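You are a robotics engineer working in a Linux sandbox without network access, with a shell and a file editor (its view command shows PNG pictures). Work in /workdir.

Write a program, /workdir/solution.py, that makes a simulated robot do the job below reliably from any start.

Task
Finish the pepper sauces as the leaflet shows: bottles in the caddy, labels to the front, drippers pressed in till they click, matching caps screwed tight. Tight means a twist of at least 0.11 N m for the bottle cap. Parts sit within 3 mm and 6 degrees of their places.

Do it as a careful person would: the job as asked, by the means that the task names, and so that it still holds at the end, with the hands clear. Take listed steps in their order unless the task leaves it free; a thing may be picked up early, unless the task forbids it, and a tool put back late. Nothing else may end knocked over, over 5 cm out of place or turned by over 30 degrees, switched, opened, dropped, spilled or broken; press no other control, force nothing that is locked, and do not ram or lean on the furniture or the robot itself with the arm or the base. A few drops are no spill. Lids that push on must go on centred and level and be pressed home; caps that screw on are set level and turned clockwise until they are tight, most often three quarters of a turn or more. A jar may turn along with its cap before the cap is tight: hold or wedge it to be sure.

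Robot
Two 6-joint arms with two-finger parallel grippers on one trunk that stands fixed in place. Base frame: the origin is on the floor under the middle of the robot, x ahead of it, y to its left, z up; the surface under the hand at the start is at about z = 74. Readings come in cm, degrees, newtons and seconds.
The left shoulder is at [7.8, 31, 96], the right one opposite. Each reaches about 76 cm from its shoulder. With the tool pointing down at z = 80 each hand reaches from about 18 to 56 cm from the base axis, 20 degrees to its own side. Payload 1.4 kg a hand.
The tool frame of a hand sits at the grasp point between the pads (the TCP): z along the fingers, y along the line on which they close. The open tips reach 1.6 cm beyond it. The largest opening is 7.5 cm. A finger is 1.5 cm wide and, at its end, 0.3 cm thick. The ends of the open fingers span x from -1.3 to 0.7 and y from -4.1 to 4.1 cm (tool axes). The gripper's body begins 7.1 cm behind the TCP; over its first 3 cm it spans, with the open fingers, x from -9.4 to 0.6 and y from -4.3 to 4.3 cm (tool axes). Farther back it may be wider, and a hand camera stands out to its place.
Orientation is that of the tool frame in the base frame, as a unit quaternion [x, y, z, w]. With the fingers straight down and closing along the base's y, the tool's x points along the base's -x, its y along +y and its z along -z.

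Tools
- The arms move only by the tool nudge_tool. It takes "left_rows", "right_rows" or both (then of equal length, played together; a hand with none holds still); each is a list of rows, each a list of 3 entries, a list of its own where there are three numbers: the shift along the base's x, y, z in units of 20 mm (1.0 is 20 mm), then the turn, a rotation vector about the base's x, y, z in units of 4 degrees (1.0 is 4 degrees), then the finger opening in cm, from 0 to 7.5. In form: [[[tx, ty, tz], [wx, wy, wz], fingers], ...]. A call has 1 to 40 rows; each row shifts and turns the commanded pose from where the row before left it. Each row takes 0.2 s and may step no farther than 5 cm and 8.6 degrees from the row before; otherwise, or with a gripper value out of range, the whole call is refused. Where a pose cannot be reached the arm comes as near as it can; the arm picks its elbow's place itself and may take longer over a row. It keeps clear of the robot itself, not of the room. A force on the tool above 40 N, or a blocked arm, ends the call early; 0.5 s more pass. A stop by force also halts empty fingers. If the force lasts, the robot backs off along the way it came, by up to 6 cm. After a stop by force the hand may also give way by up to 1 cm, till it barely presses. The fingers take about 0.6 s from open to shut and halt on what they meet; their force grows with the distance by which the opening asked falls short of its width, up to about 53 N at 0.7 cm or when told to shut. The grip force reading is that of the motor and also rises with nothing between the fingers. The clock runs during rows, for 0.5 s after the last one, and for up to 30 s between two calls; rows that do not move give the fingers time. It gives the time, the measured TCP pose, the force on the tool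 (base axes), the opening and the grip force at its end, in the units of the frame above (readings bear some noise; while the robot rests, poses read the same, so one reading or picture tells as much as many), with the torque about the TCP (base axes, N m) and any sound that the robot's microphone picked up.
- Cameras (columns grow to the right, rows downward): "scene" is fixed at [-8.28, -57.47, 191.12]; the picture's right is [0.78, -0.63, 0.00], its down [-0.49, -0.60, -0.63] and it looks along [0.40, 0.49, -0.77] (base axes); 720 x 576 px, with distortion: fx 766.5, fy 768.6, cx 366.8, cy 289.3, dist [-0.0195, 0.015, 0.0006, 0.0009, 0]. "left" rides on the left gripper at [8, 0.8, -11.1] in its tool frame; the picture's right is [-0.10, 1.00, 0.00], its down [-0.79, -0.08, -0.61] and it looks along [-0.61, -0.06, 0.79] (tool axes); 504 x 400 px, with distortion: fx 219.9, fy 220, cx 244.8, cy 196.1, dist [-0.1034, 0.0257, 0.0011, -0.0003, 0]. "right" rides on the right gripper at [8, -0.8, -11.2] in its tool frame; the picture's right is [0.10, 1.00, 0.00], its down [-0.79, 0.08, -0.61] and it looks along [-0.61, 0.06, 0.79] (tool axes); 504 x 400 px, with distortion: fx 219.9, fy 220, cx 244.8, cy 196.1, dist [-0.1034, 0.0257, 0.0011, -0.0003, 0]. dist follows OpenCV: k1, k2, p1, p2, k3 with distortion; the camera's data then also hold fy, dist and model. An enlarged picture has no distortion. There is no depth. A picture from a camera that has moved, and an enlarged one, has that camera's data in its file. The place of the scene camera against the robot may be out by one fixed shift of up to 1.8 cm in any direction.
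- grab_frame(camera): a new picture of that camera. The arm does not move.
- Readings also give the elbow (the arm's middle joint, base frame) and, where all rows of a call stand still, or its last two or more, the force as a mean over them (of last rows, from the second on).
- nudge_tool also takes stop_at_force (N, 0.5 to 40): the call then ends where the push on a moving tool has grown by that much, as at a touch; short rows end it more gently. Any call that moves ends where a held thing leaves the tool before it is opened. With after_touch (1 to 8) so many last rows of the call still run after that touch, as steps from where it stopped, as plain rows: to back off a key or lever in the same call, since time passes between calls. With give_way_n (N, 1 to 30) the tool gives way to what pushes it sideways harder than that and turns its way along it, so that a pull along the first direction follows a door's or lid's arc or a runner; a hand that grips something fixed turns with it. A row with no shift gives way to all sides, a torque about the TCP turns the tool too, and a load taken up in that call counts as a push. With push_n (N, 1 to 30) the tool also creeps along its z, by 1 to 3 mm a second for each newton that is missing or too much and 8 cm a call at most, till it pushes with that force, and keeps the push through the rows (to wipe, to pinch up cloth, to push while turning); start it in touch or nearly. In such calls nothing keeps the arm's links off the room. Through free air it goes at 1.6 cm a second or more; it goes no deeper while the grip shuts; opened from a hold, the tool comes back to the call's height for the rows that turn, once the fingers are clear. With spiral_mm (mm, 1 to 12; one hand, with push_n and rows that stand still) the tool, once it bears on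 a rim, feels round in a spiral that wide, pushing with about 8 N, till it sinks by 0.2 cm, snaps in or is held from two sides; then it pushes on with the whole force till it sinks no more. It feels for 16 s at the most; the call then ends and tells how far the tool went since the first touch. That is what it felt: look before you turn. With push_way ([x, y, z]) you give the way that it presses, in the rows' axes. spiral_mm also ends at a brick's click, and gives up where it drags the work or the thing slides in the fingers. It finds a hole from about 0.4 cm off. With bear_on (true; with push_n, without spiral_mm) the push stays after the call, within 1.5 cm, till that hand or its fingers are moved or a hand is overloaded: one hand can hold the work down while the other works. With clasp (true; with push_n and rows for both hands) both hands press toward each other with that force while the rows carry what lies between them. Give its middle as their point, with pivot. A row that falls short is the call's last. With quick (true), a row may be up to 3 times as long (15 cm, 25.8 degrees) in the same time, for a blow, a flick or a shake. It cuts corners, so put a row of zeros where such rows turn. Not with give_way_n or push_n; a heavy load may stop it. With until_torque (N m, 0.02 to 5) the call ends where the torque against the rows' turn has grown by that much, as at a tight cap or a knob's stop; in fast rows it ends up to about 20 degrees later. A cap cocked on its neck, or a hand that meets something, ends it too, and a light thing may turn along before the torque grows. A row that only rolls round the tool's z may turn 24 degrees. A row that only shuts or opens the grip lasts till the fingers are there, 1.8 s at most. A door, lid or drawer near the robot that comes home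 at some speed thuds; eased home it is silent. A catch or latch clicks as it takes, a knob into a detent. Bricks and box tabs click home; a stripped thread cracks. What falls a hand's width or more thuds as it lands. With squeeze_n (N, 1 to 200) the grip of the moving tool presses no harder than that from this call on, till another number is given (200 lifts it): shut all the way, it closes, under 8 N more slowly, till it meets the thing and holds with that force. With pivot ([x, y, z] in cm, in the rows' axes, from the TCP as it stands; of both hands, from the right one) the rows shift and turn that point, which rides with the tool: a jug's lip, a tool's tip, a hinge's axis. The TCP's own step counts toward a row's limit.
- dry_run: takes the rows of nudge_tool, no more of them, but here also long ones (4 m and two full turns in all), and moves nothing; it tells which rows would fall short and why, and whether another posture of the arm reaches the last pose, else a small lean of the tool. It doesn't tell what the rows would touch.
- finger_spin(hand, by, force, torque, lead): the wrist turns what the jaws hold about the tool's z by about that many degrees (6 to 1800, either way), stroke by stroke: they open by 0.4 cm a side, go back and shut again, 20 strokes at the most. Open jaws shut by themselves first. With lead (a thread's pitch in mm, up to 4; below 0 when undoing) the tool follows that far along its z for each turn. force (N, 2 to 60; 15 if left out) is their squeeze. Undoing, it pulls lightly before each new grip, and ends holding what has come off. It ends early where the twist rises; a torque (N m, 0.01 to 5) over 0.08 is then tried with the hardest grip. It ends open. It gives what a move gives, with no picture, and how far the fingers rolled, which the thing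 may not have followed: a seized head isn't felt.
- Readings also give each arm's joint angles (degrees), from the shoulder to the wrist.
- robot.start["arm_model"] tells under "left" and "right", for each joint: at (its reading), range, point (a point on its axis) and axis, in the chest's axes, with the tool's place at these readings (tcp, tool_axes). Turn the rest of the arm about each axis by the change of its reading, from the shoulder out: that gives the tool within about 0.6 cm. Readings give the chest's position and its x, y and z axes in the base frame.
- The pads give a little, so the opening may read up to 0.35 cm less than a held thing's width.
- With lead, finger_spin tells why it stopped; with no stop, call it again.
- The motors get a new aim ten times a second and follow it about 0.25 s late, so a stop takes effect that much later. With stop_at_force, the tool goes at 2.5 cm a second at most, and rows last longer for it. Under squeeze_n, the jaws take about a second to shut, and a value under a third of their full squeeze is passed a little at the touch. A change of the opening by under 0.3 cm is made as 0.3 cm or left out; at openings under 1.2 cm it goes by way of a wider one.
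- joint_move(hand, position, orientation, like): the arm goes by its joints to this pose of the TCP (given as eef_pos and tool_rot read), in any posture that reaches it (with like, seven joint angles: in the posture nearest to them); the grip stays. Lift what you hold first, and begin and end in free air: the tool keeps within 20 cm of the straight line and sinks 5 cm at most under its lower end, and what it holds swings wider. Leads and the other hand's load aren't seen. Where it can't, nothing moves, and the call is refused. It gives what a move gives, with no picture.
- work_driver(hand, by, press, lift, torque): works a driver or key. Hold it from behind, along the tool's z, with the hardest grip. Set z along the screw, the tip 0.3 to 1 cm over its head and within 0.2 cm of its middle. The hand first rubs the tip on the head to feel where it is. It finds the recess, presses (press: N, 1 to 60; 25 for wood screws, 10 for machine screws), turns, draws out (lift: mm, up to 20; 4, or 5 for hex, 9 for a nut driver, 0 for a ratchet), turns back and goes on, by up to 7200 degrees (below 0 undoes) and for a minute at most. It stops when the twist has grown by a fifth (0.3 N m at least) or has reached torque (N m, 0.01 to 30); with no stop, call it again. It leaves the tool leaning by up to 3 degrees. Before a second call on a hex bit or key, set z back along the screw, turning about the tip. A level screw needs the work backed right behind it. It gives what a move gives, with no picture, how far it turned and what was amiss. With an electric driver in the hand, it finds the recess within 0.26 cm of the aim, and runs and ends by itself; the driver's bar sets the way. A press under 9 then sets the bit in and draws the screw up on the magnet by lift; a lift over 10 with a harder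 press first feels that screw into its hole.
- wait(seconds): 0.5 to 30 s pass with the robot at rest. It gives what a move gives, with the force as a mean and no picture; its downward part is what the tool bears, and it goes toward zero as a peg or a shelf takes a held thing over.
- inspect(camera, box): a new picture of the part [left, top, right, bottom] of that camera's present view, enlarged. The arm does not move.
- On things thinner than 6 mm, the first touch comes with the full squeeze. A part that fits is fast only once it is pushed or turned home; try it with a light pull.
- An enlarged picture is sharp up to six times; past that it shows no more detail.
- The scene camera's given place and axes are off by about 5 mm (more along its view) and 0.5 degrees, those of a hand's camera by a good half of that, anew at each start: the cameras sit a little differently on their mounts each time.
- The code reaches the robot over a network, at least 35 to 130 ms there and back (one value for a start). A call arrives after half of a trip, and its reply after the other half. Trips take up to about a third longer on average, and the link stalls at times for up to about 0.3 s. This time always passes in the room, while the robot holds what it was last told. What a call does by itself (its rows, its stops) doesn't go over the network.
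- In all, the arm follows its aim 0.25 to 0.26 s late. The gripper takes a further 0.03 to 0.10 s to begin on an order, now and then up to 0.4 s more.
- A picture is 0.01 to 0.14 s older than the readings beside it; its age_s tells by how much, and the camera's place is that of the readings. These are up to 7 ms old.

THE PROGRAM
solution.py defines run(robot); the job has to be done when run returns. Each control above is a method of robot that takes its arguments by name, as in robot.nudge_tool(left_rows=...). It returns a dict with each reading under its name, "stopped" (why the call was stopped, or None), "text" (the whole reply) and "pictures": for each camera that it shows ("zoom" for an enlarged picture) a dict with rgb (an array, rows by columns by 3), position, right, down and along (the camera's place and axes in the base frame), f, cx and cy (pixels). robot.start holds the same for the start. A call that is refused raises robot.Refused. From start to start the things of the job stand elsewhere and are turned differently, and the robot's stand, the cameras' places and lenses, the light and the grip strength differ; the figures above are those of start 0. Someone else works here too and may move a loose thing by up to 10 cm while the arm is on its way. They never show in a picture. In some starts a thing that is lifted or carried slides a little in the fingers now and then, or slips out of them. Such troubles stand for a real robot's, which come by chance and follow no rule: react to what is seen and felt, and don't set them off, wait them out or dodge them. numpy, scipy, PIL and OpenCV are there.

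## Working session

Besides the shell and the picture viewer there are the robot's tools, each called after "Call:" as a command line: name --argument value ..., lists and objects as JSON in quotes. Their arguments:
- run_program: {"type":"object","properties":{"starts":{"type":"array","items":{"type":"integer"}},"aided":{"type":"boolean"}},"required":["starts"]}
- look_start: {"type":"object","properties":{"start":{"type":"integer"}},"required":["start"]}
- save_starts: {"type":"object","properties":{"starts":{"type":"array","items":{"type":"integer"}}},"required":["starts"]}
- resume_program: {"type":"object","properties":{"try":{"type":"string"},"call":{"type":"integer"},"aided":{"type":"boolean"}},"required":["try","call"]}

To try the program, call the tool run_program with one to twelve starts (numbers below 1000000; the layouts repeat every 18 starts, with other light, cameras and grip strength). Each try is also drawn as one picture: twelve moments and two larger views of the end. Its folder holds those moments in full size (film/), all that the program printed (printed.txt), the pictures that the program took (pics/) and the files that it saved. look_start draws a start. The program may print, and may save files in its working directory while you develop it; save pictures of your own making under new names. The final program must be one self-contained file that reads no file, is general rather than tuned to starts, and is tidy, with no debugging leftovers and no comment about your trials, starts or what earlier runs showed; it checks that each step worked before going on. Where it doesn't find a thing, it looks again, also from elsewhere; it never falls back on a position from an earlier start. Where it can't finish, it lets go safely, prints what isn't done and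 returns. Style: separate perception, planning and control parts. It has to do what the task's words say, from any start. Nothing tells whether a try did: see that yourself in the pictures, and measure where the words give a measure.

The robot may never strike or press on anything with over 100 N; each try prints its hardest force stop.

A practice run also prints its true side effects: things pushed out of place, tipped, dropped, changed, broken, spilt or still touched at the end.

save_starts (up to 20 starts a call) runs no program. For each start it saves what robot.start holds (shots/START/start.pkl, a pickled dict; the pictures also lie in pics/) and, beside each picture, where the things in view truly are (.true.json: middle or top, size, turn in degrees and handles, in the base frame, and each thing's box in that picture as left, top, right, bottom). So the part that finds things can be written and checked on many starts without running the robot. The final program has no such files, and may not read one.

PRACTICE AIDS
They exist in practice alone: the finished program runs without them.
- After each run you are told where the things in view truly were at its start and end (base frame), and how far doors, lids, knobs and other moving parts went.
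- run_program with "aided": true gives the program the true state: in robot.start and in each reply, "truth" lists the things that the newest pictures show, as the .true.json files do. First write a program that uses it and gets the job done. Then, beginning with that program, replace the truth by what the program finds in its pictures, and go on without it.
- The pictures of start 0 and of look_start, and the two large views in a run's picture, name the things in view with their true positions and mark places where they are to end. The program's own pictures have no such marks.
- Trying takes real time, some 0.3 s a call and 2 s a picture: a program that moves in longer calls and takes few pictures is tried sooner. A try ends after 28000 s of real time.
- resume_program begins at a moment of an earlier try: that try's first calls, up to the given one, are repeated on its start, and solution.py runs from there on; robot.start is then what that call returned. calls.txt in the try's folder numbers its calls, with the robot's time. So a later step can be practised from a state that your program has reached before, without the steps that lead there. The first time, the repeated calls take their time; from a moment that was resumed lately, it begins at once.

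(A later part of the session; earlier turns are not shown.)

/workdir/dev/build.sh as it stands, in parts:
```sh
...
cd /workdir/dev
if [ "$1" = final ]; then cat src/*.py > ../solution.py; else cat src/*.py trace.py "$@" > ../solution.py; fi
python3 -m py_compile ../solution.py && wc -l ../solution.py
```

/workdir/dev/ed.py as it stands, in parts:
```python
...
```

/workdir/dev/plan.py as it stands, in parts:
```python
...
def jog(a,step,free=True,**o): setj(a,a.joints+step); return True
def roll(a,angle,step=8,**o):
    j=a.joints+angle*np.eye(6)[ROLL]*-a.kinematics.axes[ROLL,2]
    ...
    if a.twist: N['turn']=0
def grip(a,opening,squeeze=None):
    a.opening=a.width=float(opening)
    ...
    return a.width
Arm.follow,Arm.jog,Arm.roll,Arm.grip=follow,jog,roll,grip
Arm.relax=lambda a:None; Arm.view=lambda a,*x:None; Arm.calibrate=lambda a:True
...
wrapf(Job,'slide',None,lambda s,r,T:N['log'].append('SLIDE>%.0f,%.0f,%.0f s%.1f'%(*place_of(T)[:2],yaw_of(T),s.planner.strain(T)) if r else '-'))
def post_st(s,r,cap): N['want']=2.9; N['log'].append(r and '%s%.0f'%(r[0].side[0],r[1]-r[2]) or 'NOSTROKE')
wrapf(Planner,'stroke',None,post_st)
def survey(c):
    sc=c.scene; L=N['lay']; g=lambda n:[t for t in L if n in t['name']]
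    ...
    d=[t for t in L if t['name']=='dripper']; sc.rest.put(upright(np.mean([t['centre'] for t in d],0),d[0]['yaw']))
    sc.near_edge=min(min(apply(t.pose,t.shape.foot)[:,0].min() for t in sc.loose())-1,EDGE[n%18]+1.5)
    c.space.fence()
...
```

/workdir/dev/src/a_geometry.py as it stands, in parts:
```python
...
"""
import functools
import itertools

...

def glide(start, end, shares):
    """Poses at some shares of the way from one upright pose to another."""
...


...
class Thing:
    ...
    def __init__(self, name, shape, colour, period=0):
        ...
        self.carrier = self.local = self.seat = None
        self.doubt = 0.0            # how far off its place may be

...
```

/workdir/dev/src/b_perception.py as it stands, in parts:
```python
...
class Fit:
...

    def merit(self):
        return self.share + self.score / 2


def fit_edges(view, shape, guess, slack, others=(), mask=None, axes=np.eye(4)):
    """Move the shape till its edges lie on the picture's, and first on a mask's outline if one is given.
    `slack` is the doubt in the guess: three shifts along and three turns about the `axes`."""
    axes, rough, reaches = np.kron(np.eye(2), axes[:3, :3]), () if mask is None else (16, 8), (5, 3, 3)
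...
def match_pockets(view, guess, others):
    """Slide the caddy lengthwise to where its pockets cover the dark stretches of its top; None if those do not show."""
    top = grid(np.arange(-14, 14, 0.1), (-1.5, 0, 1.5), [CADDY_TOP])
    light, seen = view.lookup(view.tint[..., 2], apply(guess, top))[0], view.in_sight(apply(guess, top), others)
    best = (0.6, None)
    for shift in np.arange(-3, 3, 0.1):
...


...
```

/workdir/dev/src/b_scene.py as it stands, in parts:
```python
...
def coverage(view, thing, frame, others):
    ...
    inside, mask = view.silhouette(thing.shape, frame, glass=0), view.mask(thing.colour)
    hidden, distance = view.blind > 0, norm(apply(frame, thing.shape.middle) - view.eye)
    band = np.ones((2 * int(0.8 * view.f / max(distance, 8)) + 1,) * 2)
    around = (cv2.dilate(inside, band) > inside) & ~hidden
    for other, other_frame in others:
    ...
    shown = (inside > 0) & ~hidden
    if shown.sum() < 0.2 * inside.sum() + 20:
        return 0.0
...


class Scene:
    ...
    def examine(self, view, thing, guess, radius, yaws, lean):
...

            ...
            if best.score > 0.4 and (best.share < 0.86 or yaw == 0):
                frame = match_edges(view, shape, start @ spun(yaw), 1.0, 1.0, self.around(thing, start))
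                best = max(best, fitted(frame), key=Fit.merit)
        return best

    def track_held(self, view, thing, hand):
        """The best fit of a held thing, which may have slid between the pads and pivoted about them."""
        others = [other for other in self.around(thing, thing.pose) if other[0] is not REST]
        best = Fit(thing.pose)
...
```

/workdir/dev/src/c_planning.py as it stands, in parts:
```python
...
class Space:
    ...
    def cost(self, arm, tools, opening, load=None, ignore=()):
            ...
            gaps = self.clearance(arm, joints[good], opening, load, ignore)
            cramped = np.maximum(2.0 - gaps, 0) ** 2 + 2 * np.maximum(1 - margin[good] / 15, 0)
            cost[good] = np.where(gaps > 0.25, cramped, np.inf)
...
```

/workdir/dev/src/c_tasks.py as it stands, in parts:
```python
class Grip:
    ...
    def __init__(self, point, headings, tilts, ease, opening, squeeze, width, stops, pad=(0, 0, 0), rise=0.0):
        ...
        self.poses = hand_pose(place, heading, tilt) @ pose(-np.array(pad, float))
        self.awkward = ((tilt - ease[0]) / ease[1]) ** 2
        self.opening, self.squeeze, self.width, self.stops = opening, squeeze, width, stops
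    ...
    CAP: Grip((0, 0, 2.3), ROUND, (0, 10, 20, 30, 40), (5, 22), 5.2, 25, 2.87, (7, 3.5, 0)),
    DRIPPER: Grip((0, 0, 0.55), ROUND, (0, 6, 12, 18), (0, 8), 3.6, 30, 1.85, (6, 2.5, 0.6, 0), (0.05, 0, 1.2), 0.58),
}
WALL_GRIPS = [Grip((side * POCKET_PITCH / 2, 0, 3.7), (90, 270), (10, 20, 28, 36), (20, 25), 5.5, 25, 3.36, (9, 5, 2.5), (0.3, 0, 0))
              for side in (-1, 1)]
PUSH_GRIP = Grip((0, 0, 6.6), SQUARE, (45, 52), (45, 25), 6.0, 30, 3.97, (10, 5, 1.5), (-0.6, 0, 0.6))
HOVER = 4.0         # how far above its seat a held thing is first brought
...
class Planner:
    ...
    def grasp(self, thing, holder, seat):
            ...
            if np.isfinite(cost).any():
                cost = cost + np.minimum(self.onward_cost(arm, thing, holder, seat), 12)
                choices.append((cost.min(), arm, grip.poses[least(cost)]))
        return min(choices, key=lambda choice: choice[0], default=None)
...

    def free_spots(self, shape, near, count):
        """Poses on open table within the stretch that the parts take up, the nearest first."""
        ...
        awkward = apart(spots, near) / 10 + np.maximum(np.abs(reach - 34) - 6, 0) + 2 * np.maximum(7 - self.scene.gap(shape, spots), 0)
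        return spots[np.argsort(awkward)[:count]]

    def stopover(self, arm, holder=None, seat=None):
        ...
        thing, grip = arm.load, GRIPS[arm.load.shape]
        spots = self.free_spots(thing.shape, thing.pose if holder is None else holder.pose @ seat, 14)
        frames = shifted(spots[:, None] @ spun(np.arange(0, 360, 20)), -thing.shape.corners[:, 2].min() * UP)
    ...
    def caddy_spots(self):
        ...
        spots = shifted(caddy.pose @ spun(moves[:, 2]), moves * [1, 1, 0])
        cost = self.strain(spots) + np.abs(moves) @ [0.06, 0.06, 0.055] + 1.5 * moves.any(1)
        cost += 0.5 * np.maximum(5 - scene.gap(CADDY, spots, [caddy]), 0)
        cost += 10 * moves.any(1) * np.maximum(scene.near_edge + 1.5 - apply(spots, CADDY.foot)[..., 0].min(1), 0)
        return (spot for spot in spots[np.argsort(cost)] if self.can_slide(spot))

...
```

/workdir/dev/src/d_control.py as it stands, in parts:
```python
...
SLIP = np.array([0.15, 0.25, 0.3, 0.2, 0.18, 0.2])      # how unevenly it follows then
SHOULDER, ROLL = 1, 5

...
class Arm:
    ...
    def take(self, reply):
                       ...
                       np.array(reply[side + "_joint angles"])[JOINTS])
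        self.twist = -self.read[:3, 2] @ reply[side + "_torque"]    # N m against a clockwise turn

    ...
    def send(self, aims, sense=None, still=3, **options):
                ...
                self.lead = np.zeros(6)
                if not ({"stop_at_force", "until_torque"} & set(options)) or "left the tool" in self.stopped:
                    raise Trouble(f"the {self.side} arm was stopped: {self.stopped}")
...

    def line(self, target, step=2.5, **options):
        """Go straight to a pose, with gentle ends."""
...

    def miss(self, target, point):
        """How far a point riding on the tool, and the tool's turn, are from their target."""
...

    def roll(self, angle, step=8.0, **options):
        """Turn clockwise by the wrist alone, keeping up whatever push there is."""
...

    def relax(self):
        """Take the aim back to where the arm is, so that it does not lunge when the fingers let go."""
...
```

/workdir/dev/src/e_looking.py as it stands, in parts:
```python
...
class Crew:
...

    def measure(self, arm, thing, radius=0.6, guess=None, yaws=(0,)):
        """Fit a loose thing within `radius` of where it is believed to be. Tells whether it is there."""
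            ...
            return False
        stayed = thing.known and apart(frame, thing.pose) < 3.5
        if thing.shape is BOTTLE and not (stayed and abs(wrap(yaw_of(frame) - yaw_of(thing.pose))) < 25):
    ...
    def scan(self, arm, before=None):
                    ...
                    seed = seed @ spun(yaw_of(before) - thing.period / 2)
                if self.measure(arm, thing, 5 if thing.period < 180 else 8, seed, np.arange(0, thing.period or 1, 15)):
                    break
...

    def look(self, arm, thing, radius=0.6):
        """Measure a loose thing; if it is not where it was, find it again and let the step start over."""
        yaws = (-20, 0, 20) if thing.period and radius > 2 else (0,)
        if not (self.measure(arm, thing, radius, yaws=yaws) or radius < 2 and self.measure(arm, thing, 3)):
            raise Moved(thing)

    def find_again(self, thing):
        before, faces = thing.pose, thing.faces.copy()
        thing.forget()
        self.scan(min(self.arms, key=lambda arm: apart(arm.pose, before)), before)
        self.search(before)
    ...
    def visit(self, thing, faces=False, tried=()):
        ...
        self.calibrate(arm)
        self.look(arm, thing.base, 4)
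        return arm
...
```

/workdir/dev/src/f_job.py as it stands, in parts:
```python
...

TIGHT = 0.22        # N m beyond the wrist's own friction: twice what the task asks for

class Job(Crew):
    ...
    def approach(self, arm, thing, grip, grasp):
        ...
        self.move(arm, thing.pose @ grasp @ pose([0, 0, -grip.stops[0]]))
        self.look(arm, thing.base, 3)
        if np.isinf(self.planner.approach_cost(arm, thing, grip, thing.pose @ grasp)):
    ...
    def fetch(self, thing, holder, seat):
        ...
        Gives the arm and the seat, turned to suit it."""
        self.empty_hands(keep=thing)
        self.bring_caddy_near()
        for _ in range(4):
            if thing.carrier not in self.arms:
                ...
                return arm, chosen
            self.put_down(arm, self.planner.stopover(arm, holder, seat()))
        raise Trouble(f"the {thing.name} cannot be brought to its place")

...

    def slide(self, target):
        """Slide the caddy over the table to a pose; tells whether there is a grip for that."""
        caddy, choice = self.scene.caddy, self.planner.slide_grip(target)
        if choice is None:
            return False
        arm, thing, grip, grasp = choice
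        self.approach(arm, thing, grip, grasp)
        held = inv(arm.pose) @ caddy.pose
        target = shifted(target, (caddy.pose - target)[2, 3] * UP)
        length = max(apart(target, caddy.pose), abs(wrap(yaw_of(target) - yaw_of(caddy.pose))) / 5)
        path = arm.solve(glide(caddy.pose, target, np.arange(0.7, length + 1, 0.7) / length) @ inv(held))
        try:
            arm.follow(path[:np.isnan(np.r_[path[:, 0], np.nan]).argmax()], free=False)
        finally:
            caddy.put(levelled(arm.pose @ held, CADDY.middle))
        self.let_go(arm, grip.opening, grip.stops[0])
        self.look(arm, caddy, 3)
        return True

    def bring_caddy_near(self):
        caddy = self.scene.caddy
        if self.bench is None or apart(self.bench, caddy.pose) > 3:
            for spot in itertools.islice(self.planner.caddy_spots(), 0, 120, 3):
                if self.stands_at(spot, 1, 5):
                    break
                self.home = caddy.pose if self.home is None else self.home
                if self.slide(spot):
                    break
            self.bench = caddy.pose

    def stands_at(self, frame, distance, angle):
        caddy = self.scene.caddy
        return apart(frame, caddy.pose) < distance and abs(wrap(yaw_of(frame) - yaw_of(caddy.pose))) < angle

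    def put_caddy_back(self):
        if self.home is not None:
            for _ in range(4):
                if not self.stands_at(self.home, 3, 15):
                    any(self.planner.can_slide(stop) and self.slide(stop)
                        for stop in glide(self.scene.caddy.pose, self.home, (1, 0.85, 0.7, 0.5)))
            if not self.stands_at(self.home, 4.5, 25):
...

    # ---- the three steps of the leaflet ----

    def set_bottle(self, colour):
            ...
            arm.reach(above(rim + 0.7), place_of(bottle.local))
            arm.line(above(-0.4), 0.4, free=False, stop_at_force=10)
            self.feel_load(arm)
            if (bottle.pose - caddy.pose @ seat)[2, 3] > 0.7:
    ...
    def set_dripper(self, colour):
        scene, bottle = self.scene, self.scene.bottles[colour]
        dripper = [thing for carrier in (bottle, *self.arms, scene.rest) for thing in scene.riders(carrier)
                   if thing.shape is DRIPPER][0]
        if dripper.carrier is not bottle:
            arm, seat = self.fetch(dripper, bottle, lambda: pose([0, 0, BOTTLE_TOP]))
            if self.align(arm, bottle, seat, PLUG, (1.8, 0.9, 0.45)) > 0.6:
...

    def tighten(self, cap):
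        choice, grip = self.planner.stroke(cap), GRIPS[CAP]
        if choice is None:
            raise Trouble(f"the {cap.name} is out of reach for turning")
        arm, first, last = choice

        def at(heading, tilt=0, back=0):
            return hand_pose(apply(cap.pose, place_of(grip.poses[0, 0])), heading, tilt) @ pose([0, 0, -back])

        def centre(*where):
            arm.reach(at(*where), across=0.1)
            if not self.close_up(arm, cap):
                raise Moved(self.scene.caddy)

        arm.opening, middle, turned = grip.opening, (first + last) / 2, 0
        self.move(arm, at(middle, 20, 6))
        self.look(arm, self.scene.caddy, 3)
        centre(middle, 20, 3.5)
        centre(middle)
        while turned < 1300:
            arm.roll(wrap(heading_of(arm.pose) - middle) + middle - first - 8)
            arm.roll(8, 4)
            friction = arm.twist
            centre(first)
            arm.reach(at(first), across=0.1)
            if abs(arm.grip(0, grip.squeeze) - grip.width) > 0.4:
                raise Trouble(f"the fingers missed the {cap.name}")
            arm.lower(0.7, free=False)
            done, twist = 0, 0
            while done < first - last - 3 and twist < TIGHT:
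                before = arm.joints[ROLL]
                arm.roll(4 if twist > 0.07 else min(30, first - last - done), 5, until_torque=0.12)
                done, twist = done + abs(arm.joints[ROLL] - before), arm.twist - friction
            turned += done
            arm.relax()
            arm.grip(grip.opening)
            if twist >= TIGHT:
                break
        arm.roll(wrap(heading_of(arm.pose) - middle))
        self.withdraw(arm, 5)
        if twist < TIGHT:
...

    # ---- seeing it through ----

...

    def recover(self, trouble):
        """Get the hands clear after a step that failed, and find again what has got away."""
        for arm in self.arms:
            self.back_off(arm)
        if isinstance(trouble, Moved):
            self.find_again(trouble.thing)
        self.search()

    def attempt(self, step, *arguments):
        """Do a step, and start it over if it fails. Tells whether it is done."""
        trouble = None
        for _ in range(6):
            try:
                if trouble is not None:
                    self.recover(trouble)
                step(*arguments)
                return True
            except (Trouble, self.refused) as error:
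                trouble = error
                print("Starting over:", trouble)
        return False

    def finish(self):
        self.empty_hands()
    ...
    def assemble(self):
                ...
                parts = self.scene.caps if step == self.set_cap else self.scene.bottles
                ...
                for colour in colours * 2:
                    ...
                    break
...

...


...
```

```bash
cd /workdir/dev; cat > /tmp/e2.py <<'E'
exec(open('/workdir/dev/ed.py').read())
# ---- geometry
sub('a_geometry','''def glide(''','''def misfit(a, b):
    """How far two upright poses are apart, or turned against each other, as a share of what counts as out of place."""
    return np.maximum(apart(a, b) / 5, np.abs(wrap(yaw_of(a) - yaw_of(b))) / 30)


def glide(''')
# ---- scene
sub('b_scene','''                frame = match_edges(view, shape, start @ spun(yaw), 1.0, 1.0, self.around(thing, start))
                best = max(best, fitted(frame), key=Fit.merit)
        return best''','''                frame = match_edges(view, shape, start @ spun(yaw), 1.0, 1.0, self.around(thing, start))
                best = max(best, fitted(frame), key=Fit.merit)
        if shape is CADDY and best.score > 0.4:
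            others = self.around(thing, best.frame)
            for frame in (match_edges(view, shape, best.frame, 2.5, 2.5, others), match_pockets(view, best.frame, others)):
                best = max(best, fitted(frame), key=Fit.merit)
        return best''')
sub('b_perception','''dark stretches of its top; None if those do not show."""''','''dark stretches of its top."""''')
sub('b_perception','best = (0.6, None)','best = (0.5, guess)')
sub('b_scene','''    hidden, distance = view.blind > 0, norm(apply(frame, thing.shape.middle) - view.eye)
''','''    distance = norm(apply(frame, thing.shape.middle) - view.eye)
''')
between('b_scene','    around = (cv2.dilate(inside, band) > inside)','    if shown.sum() < 0.2','''    around = (cv2.dilate(inside, band) > inside) & (view.blind == 0)
    for other in others:
        around &= view.silhouette(*other) == 0
    shown = (inside > 0) & ~view.hidden(thing.shape, frame, others)
''')
sub('b_perception','''    def merit(self):
        return self.share + self.score / 2
''','''    def merit(self):
        return self.share + self.score / 2

    @property
    def sure(self):
        return self.share > 0.78 and self.score > 0.45 and self.count > 30
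''')
# ---- planning
sub('c_planning','2 * np.maximum(1 - margin[good] / 15, 0)','4 * np.maximum(1 - margin[good] / 15, 0) ** 2')
sub('c_tasks','(0, 6, 12, 18), (0, 8), 3.6','(0, 6, 12, 18, 24, 30), (0, 12), 3.6')
sub('c_tasks','(9, 5, 2.5), (0.3, 0, 0))','(9, 5, 2.5), (-0.3, 0, 0))')
between('c_tasks','PUSH_GRIP = ','HOVER =','')
sub('c_tasks','''        self.awkward = (''','''        self.point, self.awkward = np.array(point, float), (''')
sub('c_tasks','''np.minimum(self.onward_cost(arm, thing, holder, seat), 12)
                choices.append((cost.min(), arm, grip.poses[least(cost)]))''','''np.minimum(self.onward_cost(arm, thing, holder, seat), np.inf if thing.shape is DRIPPER else 12)
            if np.isfinite(cost).any():
                choices.append((cost.min(), arm, grip.poses[least(cost)]))''')
sub('c_tasks','''    def free_spots(self, shape, near, count):''','''    def free_spots(self, arm, shape, near, count):''')
sub('c_tasks','''        return spots[np.argsort(awkward)[:count]]''','''        awkward += np.maximum(arm.kinematics.distance(place_of(spots)) - 44, 0)
        return spots[np.argsort(awkward)[:count]]''')
sub('c_tasks','self.free_spots(thing.shape,','self.free_spots(arm, thing.shape,')
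sub('c_tasks','''+ 1.5 * moves.any(1)
''','''+ 1.5 * moves.any(1) + (misfit(spots, caddy.pose) > 0.7)
''')
between('c_tasks','''        return (spot for spot in spots[np.argsort(cost)] if self.can_slide(spot))''',None,'''        return (spot for spot in spots[np.argsort(cost)] if self.is_clear(glide(caddy.pose, spot, np.linspace(0, 1, 16))))

    def is_clear(self, path):
        gaps = self.scene.gap(CADDY, path, [self.scene.caddy])
        return gaps.min() > min(2.0, gaps[0] - 0.3)

    def escort_cost(self, arm, tools, opening, path):
        """For each of some hand poses on the caddy, what it costs to come in to it, go along a path with the caddy and leave."""
        caddy = self.scene.caddy
        along = path[np.linspace(0, len(path) - 1, 4).astype(int), None] @ tools.reshape(-1, 4, 4)
        stops = np.stack([*along, *(along[[0, -1]] @ pose([0, 0, -7]))])
        costs = self.space.cost(arm, stops, opening, ignore=[thing for thing in self.scene.things if thing.base is caddy])
        return costs.sum(0).reshape(tools.shape[:-2])

    def slide_grip(self, target):
        """The arm, the grip and the grasp with which to slide the empty caddy to a pose; or None."""
        caddy, choices = self.scene.caddy, []
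        for arm, grip in itertools.product(self.arms, WALL_GRIPS):
            cost = grip.awkward + self.approach_cost(arm, caddy, grip, caddy.pose @ grip.poses)
            cost = cost + self.escort_cost(arm, grip.poses, grip.opening, glide(caddy.pose, target, np.linspace(0, 1, 4)))
            if least(cost) is not None:
                choices.append((cost.min(), arm, grip, grip.poses[least(cost)]))
        return min(choices, key=lambda choice: choice[0])[1:] if choices else None

    def shove(self, goal):
        """The push against a side of the caddy that brings it nearest to a pose: the arm, its opening, the hand's pose
        on the caddy, and the caddy's motion. Two fingertips steer it along a gentle arc, too low to tip it. None if no push helps."""
        caddy, arcs = self.scene.caddy, grid(range(0, 360, 90), range(-24, 25, 8), range(-4, 5))
        side, slant, bend = arcs[(arcs[:, 0] % 180 == 90) | (np.abs(arcs[:, 1:]) < [10, 1]).all(1)].T
        step = pose(about_z(side + slant)[..., 0], about_z(bend))
        motions = np.stack(list(itertools.accumulate([step] * 22, np.matmul, initial=spun(0 * side))), 1)
        left = (misfit(caddy.pose @ motions, goal) + apart(caddy.pose @ motions, goal) / 10) + np.abs(slant[:, None]) / 150
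        for way in np.argsort(left.min(1))[:80]:
            motion, endwise = motions[way, :left[way].argmin() + 1], side[way] % 180 == 0
            path, opening = caddy.pose @ motion, 5.0 if endwise else 7.0
            feet = apply(path, CADDY.foot)[..., 0].min(1)
            if len(motion) > 2 and self.is_clear(path) and feet.min() > min(self.scene.near_edge + 1, feet[0] - 0.2):
                tip = hand_pose([-CADDY.foot[:, 0 if endwise else 1].max(), 0, 2.3], 0, np.array([42, 50]))
                tools = spun(side[way]) @ tip @ pose([0.35, 0, -FINGERTIP])
                costs = np.array([self.escort_cost(arm, tools, opening, path) for arm in self.arms])
                if least(costs) is not None:
                    return self.arms[least(costs)[0]], opening, tools[least(costs)[1]], motion
        return None

    def stroke(self, cap):
        """The arm, its tilt, and the headings along an easy clockwise stroke on a cap; or None."""
        point, choices = apply(cap.pose, GRIPS[CAP].point), []
        for arm, tilt in itertools.product(self.arms, (0, 10, 20, 30)):
            headings = arm.kinematics.radial(point) + np.arange(96, -97, -12)
            tools = hand_pose(point, headings, tilt)
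            stops = np.stack([tools, shifted(tools, UP / 2), hand_pose(point, headings, tilt + 15) @ pose([0, 0, -6])])
            cost = self.space.cost(arm, stops, GRIPS[CAP].opening, ignore=(cap.carrier, *self.scene.riders(cap.carrier)))
            for first, last in itertools.combinations(range(len(headings)), 2):
                if 4 <= last - first <= 11:
                    effort = cost[:2, first:last + 1].max() + cost[2, (first + last) // 2] / 2 + 30 / (last - first) + tilt / 10
                    choices.append((effort + abs(first + last - 16) / 20 + arm.kinematics.distance(point) / 20,
                                    arm, tilt, np.arange(headings[first], headings[last] - 1, -4)))
        best = min(choices, key=lambda choice: choice[0])
        return best[1:] if np.isfinite(best[0]) else None
''')
# ---- control
sub('d_control','SHOULDER, ROLL = 1, 5','SHOULDER = 1')
sub('d_control','''self.twist = -self.read[:3, 2] @ reply[side + "_torque"]    # N m against a clockwise turn''','''self.twist = reply[side + "_torque"][2]     # N m against a turn that is clockwise from above''')
between('d_control','    def roll(self','    def relax(','')
sub('d_control','''if not ({"stop_at_force", "until_torque"} & set(options)) or''','''if "stop_at_force" not in options or''')
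# ---- looking
between('e_looking','    def measure(self','        stayed = ','''    def measure(self, arm, thing, reaches, guess=None, yaws=(-20, 0, 20)):
        """Fit a loose thing round where it is believed to be, reaching farther while the fit is poor.
        Tells whether it is there."""
        scene, guess, found = self.scene, thing.pose if guess is None else guess, []
        for rider in scene.things:
            if rider.seated and rider.base is thing:
                rider.local = rider.seat

        def examine(frame, reach):
            view = arm.view(apply(frame, thing.shape.corners), reach + 1)
            return scene.examine(view, thing, frame, reach, yaws if thing.period and reach > 2 else (0,), arm.lean_doubt), view

        for reach in reaches:
            fit, view = examine(guess, reach)
            if reach > 2 and fit.score > 0.45 and not (reach < 5 and fit.sure):
                fit, view = examine(fit.frame, 0.6)
            found.append((fit, view))
            if fit.sure:
                break
        fit, view = max(found, key=lambda one: one[0].merit() - 0.01 * apart(one[0].frame, guess))
        frame = fit.frame
        if not (fit.sure or fit.score > 0.55 and fit.share > 0.55 and fit.count > 30) or tilt_of(frame) > 12:
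            return False
        if (not thing.known or apart(frame, guess) > 5) and (fit.share < 0.68 or not scene.stands_free(view, thing, frame)):
            return False
''')
sub('e_looking','''self.measure(arm, thing, 5 if thing.period < 180 else 8, seed, np.arange(0, thing.period or 1, 15))''','''self.measure(arm, thing, [5 if thing.period < 180 else 8], seed, range(0, thing.period, 15))''')
between('e_looking','    def look(self','    def find_again','''    def look(self, arm, thing, radius=0.6):
        """Measure a loose thing. If it is not where it was, the step has to start over."""
        before = thing.pose
        if not self.measure(arm, thing, [reach for reach in (0.6, 3, 11) if reach >= radius]):
            raise Moved(thing)
        if apart(before, thing.pose) > 4.5:
            self.space.fence()
            raise Trouble(f"the {thing.name} has been moved")

''')
sub('e_looking','self.look(arm, thing.base, 4)','self.look(arm, thing.base, 3)')
# ---- job
sub('f_job','''TIGHT = 0.22        # N m beyond the wrist's own friction: twice what the task asks for''','''TIGHT = 0.2         # N m beyond what the arm's own friction reads: nearly twice what the task asks for''')
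sub('f_job','''            self.put_down(arm, self.planner.stopover(arm, holder, seat()))
''','''            if thing.shape is DRIPPER:
                break
            self.put_down(arm, self.planner.stopover(arm, holder, seat()))
''')
between('f_job','    def slide(self','    # ---- the three steps','''    def slide(self, target):
        """Slide the empty caddy over the table to a pose; tells whether there is a grip for that."""
        caddy, choice = self.scene.caddy, self.planner.slide_grip(target)
        if choice is None:
            return False
        arm, grip, grasp = choice
        self.approach(arm, caddy, grip, grasp)
        self.home = caddy.pose if self.home is None else self.home
        held = inv(arm.pose) @ caddy.pose
        target = shifted(target, (caddy.pose - target)[2, 3] * UP)
        length = 6 * misfit(target, caddy.pose)
        self.escort(arm, held, glide(caddy.pose, target, np.arange(0.7, length + 1, 0.7) / length))
        self.let_go(arm, grip.opening, grip.stops[0])
        self.look(arm, caddy, 3)
        return True

    def escort(self, arm, held, frames):
        """Take the caddy, which lies at `held` from the hand, through poses as far as the arm reaches."""
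        path = arm.solve(frames @ inv(held))
        try:
            arm.follow([arm.joints, *path[~np.isnan(path.cumsum(0)[:, 0])]], free=False)
        finally:
            self.scene.caddy.put(levelled(arm.pose @ held, CADDY.middle))

    def bring_caddy_near(self):
        caddy = self.scene.caddy
        if not self.scene.riders(caddy) and (self.bench is None or misfit(self.bench, caddy.pose) > 0.6):
            self.empty_hands()
            for spot in itertools.islice(self.planner.caddy_spots(), 0, 120, 3):
                if misfit(spot, caddy.pose) < 0.2 or self.slide(spot):
                    break
            self.bench = caddy.pose

    def put_caddy_back(self):
        caddy = self.scene.caddy
        for _ in range(5):
            if self.home is None or misfit(self.home, caddy.pose) < 0.65:
                return
            choice = self.planner.shove(self.home)
            if choice is None:
                break
            arm, arm.opening, tool, motion = choice
            self.move(arm, caddy.pose @ tool @ pose([0, 0, -7]))
            self.look(arm, caddy, 3)
            arm.reach(caddy.pose @ inv(motion[1]) @ tool, across=0.4, height=0.3)
            self.escort(arm, inv(tool), caddy.pose @ np.r_[motion, motion[-1:] @ motion[1]])
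            self.withdraw(arm, 7)
            self.look(arm, caddy, 3)
        if misfit(self.home, caddy.pose) > 0.9:
            raise Trouble("the caddy is not back in its place")

''')
sub('f_job','''            arm.line(above(-0.4), 0.4, free=False, stop_at_force=10)
''','''            arm.line(above(-1.2), 0.4, free=False, stop_at_force=10)
''')
between('f_job','''        dripper = [thing for carrier in''','''        if dripper.carrier is not bottle:''','''        seat = pose([0, 0, BOTTLE_TOP])
        begun = [thing for thing in scene.drippers if thing.carrier in (bottle, *self.arms)]
        dripper = begun[0] if begun else min(scene.riders(scene.rest), key=lambda thing: (self.planner.grasp(thing, bottle, seat) or [np.inf])[0])
''')
sub('f_job','lambda: pose([0, 0, BOTTLE_TOP]))','lambda: seat)')
between('f_job','    def tighten(self','    # ---- seeing it through','''    def tighten(self, cap):
        """Turn a cap clockwise, stroke by stroke, till it resists."""
        choice, grip = self.planner.stroke(cap), GRIPS[CAP]
        if choice is None:
            raise Trouble(f"the {cap.name} is out of reach for turning")
        arm, tilt, headings = choice
        first, middle, last = headings[[0, len(headings) // 2, -1]]

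        def at(heading, swing=0, back=0):
            return hand_pose(apply(cap.pose, grip.point), heading, tilt + swing) @ pose([0, 0, -back])

        def centre(*where):
            arm.reach(at(*where), across=0.15)
            if not self.close_up(arm, cap):
                raise Moved(self.scene.caddy)
            return apply(cap.pose, grip.point)

        arm.opening = grip.opening
        self.move(arm, at(middle, 15, 6))
        self.look(arm, self.scene.caddy, 3)
        centre(middle, 15, 3.5)
        centre(middle)
        centre(first)
        idle = np.interp(np.arange(len(headings)), *arm.sweep(at(headings)))
        drift = centre(last)
        for stroke in range(1300 // int(first - last)):
            point = centre(first)
            drift = drift - point if stroke == 0 else drift
            arm.reach(at(first), across=0.1)
            if abs(arm.grip(0, grip.squeeze) - grip.width) > 0.4:
                raise Trouble(f"the fingers missed the {cap.name}")
            steps, twists = arm.sweep(shifted(at(headings), np.linspace(-0.7 * UP, drift - 0.7 * UP, len(headings))), idle, TIGHT)
            cap.turned += first - headings[steps[-1]]
            arm.relax()
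            arm.grip(grip.opening)
            if twists[-1] >= TIGHT:
                break
        else:
            raise Trouble(f"the {cap.name} does not get tight")
        arm.line(at(middle))
        cap.sit(cap.carrier, pose([0, 0, CAP_TIGHT]))
        self.withdraw(arm, 4)
        self.check_seated(arm, cap)

''')
sub('a_geometry','''        self.doubt = 0.0 ''','''        self.turned = 0.0           # how far a cap has been screwed on
        self.doubt = 0.0 ''')
sub('d_control','''    def relax(self):''','''    def sweep(self, tools, idle=None, limit=np.inf):
        """Turn the hand through poses a few at a time, and one by one while it meets resistance, till the twist is
        `limit` beyond the idle readings. Gives the poses at which it halted, and the twists there."""
        steps, twists = [0], [0.0]
        while steps[-1] < len(tools) - 1 and twists[-1] < limit:
            step = min(steps[-1] + (1 if twists[-1] > limit / 3 else 3), len(tools) - 1)
            self.run(tools[steps[-1] + 1:step + 1], free=False)
            steps.append(step)
            twists.append(self.twist - (0 if idle is None else idle[step]))
        return steps[1:], twists[1:]

    def relax(self):''')
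between('d_control','    def line(self','    def miss(','''    def run(self, tools, **options):
        path = self.solve(tools)
        if np.isnan(path).any():
            raise Trouble(f"a pose is out of the {self.side} arm's reach")
        return self.follow(path, **options)

    def line(self, target, step=2.5, **options):
        """Go straight to a pose, with gentle ends."""
        return self.run(self.kinematics.straight(self.pose, target, step), **options)

''')
sub('f_job','''        self.empty_hands(keep=thing)
        self.bring_caddy_near()
''','''        self.empty_hands(keep=thing)
        self.bring_caddy_near()
''')
between('f_job','    def recover(self','    def finish(','''    def recover(self, trouble):
        """Get the hands clear after a step that failed, and forget where a thing was that has got away."""
        for arm in self.arms:
            self.back_off(arm)
        if isinstance(trouble, Moved):
            self.find_again(trouble.thing)

    def attempt(self, *steps):
        """Do some steps, and start them over if one fails. Tells whether they are done."""
        for _ in range(6):
            try:
                for step in steps:
                    step()
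                return True
            except (Trouble, self.refused) as trouble:
                print("Starting over:", trouble)
                with contextlib.suppress(Trouble, self.refused):
                    self.recover(trouble)
        return False

''')
sub('a_geometry','import functools\n','import contextlib\nimport functools\n')
sub('f_job','''self.attempt(step, colour)''','''self.attempt(self.search, functools.partial(step, colour))''')
sub('f_job','''key=lambda colour: self.planner.remoteness(parts[colour]))''','''key=lambda colour: self.planner.remoteness(parts[colour]) if parts[colour].known else 0)''')
between('f_job','''        self.attempt(self.empty_hands)
        for text''','''        return undone


def run''','''        self.attempt(self.empty_hands)
        if self.home is not None and not self.attempt(self.search, self.put_caddy_back):
            undone.append("put the caddy back")
        if not self.attempt(self.finish):
            undone.append("take the hands clear")
''')
sub('f_job','if self.home is None or misfit(self.home, caddy.pose) < 0.65','if misfit(self.home, caddy.pose) < 0.65')
# ---- tracing
sub('trace.py','''_wrap(Arm,'roll',lambda s,r,*a,**k:'%.0f j6 %.1f twist %.3f'%(a[0],s.joints[5],s.twist))''','''_wrap(Arm,'sweep',lambda s,r,T,*a,**k:'%d %s miss %s %s F %s'%(r[0][-1],' '.join('%.0f'%(100*t) for t in r[1]),*s.miss(T[r[0][-1]],np.zeros(3)),_S['force']))
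_wrap(Job,'tighten',lambda s,r,c:'TURNED %.0f'%c.turned)
_wrap(Planner,'shove',lambda s,r,T:'from %s %.0f goal %s %.0f '%(place_of(s.scene.caddy.pose),yaw_of(s.scene.caddy.pose),place_of(T),yaw_of(T))+(r and '%s %s by %s %.0f'%(r[0].side,_hp(s.scene.caddy.pose@r[2]),place_of(r[3][-1]),yaw_of(r[3][-1])) or 'none'))''')
sub('trace.py',"r and '%s %.0f %.0f'%(r[0].side,r[1],r[2]))","r and '%s t%.0f %.0f %.0f'%(r[0].side,r[1],r[2][0],r[2][-1]))")
sub('trace.py',"(r and '%s %s %s'%(r[0].side,r[1].name,_hp(r[1].pose@r[3])) or 'none')","(r and '%s %s'%(r[0].side,_hp(s.scene.caddy.pose@r[2])) or 'none')")
between('plan.py','def roll(a','def grip(','''def sweep(a,tools,idle=None,limit=np.inf):
    a.run(tools); tight=False
    if idle is not None: N['turn']+=4*len(tools); tight=N['turn']>720
    if tight: N['turn']=0
    return [len(tools)-1],[0.3*tight]
''')
sub('plan.py','Arm.follow,Arm.jog,Arm.roll,Arm.grip=follow,jog,roll,grip','Arm.follow,Arm.jog,Arm.sweep,Arm.grip=follow,jog,sweep,grip')
sub('plan.py',"'%s%.0f'%(r[0].side[0],r[1]-r[2])","'%s%.0ft%d'%(r[0].side[0],r[2][0]-r[2][-1],r[1])")
sub('plan.py',"def survey(c):","wrapf(Planner,'shove',None,lambda s,r,T:N['log'].append(r and 'PUSH%s%d>%.2f'%(r[0].side[0],len(r[3]),misfit(s.scene.caddy.pose@r[3][-1],T)) or 'NOPUSH'))\ndef survey(c):")
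sub('plan.py','EDGE[n%18]+1.5','EDGE[n%18]+3')
E
python3 /tmp/e2.py && ./build.sh && cat pl.sh && time ./pl.sh 0 1 2 3 4 5 6 7 8 9 10 11 12 13 14 15 16 17
```

```text
2034 ../solution.py
#!/bin/bash
cd /workdir/dev; A=("$@"); H=$(( (${#A[@]}+1)/2 ))
(OMP_NUM_THREADS=1 python3 plan.py ${A[@]:0:$H} > /tmp/p0.txt 2>&1 & OMP_NUM_THREADS=1 python3 plan.py ${A[@]:$H} > /tmp/p1.txt 2>&1; wait); cat /tmp/p0.txt /tmp/p1.txt
0 OK 23s Lc t20 w-30 r55|SLIDE>40,1,-83 s6.8|Lrb t15 w50 r33|Lyb t25 w-5 r50|Lgb t25 w9 r56|Rd t18|Rd t0*2|Rgc t20 w-85 r46|l132t0|Ryc t10 w-86 r50|l132t0|Rrc t40 w-12 r63|r132t0|PUSHr5>2.78|PUSHl5>2.64|PUSHr5>2.50|PUSHl5>2.36|PUSHr5>2.22|PUSHl5>2.09|PUSHl12>0.58 ['the caddy is not back in its place']
1 FAIL 1 24s Rc t20 w-18 r56|SLIDE>40,-6,-77 s3.1|Lyb t15 w41 r43|Lrb t25 w23 r48|Lgb t25 w-45 r55|Rd t0*3|Rrc t10 w29 r49|r132t0|Rgc t30 w-43 r58|l132t0|Ryc t40 w-28 r62|r132t0|PUSHl3>3.12|NOPUSH*6 ['the caddy is not back in its place']
2 FAIL 1 27s Lc t20 w40 r44|SLIDE>37,0,-52 s1.6|Rrb t25 w54 r52|Lyb t15 w-17 r31|Lgb t15 w-6 r49|Rd t0*3|Rgc t10 w-84 r33|l132t0|Rrc t30 w-10 r51|r132t0|Ryc t30 w-11 r54|r132t0|NOPUSH*6 ['the caddy is not back in its place']
3 OK 22s Lc t20 w44 r37|SLIDE>37,3,-76 s6.0|Lrb t15 w-64 r28|Lyb t7 w-72 r37|Lgb t15 w-102 r43|Rd t12|Rd t0*2|Rrc t10 w-102 r43|r132t0|Rgc t30 w-2 r46|l132t0|Ryc t30 w-0 r49|l132t0|PUSHr5>0.75|PUSHl3>0.69|PUSHr3>0.58 []
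4 OK 22s Lc t10 w39 r33|SLIDE>27,0,-96 s0.0|Lyb t15 w96 r17|Rrb t15 w-23 r53|Lgb t25 w-69 r37|Rd t0*3|Rrc t10 w-32 r31|r132t0|Rgc t10 w-95 r32|l132t0|Ryc t30 w-13 r38|r132t0|PUSHr5>0.18 []
5 OK 22s Rc t20 w-52 r51|SLIDE>41,-5,-72 s3.4|Lyb t15 w21 r46|Rrb t45 w-56 r60|Lgb t25 w-54 r52|Rd t0*3|Rgc t10 w-98 r38|l132t0|Rrc t10 w-76 r50|r132t0|Ryc t30 w-8 r57|r132t0|PUSHl8>2.48|PUSHl13>0.36 []
6 FAIL 1 29s Lc t20 w58 r35|SLIDE>35,-0,-54 s0.0|Lrb t25 w-54 r24|Lyb t7 w-64 r32|Lgb t45 w-28 r45|Rd t0*3|Ryc t10 w81 r28|r132t0|Rrc t20 w26 r33|r132t10|Rgc t20 w6 r35|l132t0|NOPUSH*6 ['the caddy is not back in its place']
7 OK 18s Rc t20 w81 r46|SLIDE>43,-6,-53 s11.6|Rrb t25 w-12 r58|Lgb t15 w13 r50|Lyb t25 w77 r51|Rd t0*3|Rgc t10 w-97 r50|r132t0|Ryc t20 w-8 r54|r132t0|Rrc t30 w-11 r55|r132t10|PUSHr12>1.10|PUSHl7>0.33 []
8 OK 22s Rc t20 w-43 r51|SLIDE>43,-8,-71 s5.9|Rrb t15 w-25 r51|Lyb t15 w-15 r50|DOWN|Lyb t25 w87 r36|Lgb t15 w16 r52|Rd t0*3|Rgc t10 w-79 r45|r132t0|Ryc t10 w8 r51|r132t0|Rrc t30 w-1 r61|r132t0|PUSHr14>0.61|PUSHr3>0.58 []
9 OK 21s Rc t20 w-1 r45|SLIDE>35,-9,-116 s1.2|Lrb t15 w41 r35|Lgb t15 w37 r39|Lyb t25 w-41 r49|Rd t0*3|Ryc t10 w6 r41|r132t0|Rgc t10 w-86 r42|r132t0|Rrc t30 w5 r48|r132t0|PUSHr9>2.09|PUSHl3>2.09|PUSHr3>2.09|PUSHl11>0.76|NOPUSH []
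10 FAIL 1 42s Lc t10 w5 r43|SLIDE>28,0,-92 s0.0|Lrb t15 w-4 r34|Lyb t15 w-7 r36|Lgb t15 w-45 r45|Rd t0*3|Ryc t10 w-68 r40|l132t0|Rgc t10 w-102 r41|l132t0|Rrc t30 w-8 r51|r132t0|PUSHr3>2.19|PUSHl5>2.03|PUSHr4>1.92|PUSHl4>1.81|PUSHr4>1.70|PUSHl4>1.59|PUSHr4>1.48|PUSHl4>1.37|PUSHr4>1.26|PUSHl4>1.15|PUSHr4>1.06|PUSHl3>1.06|PUSHr3>1.06|PUSHl3>1.06|PUSHr3>1.06|PUSHl3>1.06|PUSHr3>1.06|PUSHl3>1.06|PUSHr3>1.06|PUSHl3>1.06|PUSHr3>1.06|PUSHl3>1.06|PUSHr3>1.06|PUSHl3>1.06|PUSHr3>1.06|PUSHl3>1.06|PUSHr3>1.06|PUSHl3>1.06|PUSHr3>1.06|PUSHl3>1.06 ['the caddy is not back in its place']
11 FAIL 1 19s Rc t20 w-63 r53|SLIDE>38,-9,-94 s3.4|Rrb t15 w70 r47|Lyb t15 w-36 r38|Lgb t15 w-34 r45|Rd t0|Rd t6|Rd t0|Rrc t10 w-12 r39|r132t0|Rgc t10 w-11 r48|r132t0|Ryc t30 w-9 r54|r132t0|NOPUSH*6 ['the caddy is not back in its place']
12 OK 22s Lc t20 w10 r53|SLIDE>41,-5,-72 s3.1|Rrb t15 w75 r48|Lgb t15 w-72 r44|Lyb t15 w70 r44|Rd t0*3|Ryc t10 w-8 r36|r132t0|Rgc t10 w-4 r40|l132t0|Rrc t10 w81 r44|r132t0|PUSHl3>1.63|PUSHl9>0.57 []
13 OK 31s Lc t10 w20 r41|SLIDE>30,-0,-90 s0.4|Lrb t15 w-60 r27|Lyb t7 w30 r39|Lgb t15 w-44 r40|Rd t0*3|Rgc t10 w-28 r38|l132t0|Rrc t10 w-97 r47|r132t0|Ryc t30 w-26 r54|r132t0|PUSHr5>1.79|PUSHl4>1.68|PUSHr4>1.57|PUSHl4>1.46|PUSHr4>1.35|PUSHl4>1.24|PUSHr4>1.13|PUSHl4>1.02|PUSHr4>0.91|PUSHl4>0.80 ['the caddy is not back in its place']
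14 OK 34s Lc t20 w59 r43|SLIDE>35,0,-86 s3.4|Lrb t15 w-77 r33|Lyb t15 w-33 r35|Lgb t15 w-8 r53|Rd t12|Rd t0*2|Ryc t10 w-40 r53|r132t0|Rgc t20 w-68 r53|l132t0|Rrc t40 w-4 r64|r132t0|PUSHr12>2.33|PUSHl6>2.16|PUSHr5>2.00|PUSHl4>1.89|PUSHr4>1.78|PUSHl4>1.67|PUSHr4>1.56|PUSHl4>1.44|PUSHr4>1.34|PUSHl4>1.22|PUSHr4>1.12|PUSHl3>1.07|PUSHr3>1.05|PUSHl3>1.05|PUSHr3>1.05|PUSHl3>1.05|PUSHr3>1.05|PUSHl6>0.38 ['the caddy is not back in its place']
15 OK 22s Lgb t15 w-70 r28|Lrb t15 w-47 r36|Lyb t15 w-7 r39|Ld t0*3|Rgc t20 w-95 r34|l132t0|Lrc t20 w-31 r56|l132t10|Lyc t10 w-16 r49|l132t0 []
16 OK 22s Lrb t15 w-56 r23|Lyb t15 w15 r38|DOWN|Lyb t15 w92 r29|Lgb t7 w-116 r41|Rd t0*3|Rrc t10 w-93 r32|r132t0|Rgc t30 w-1 r45|l132t0|Ryc t30 w-11 r46|r132t0 []
17 OK 17s Lc t20 w67 r50|SLIDE>38,-2,-62 s1.1|Lrb t15 w-63 r28|Lyb t7 w33 r33|Lgb t15 w-59 r51|Rd t0*3|Ryc t10 w-103 r44|r132t0|Rrc t10 w-106 r49|r132t0|Rgc t30 w-4 r52|l132t0|PUSHl9>1.15|PUSHr7>0.04 []
real	3m51.196s
user	7m13.007s
sys	0m3.346s
```

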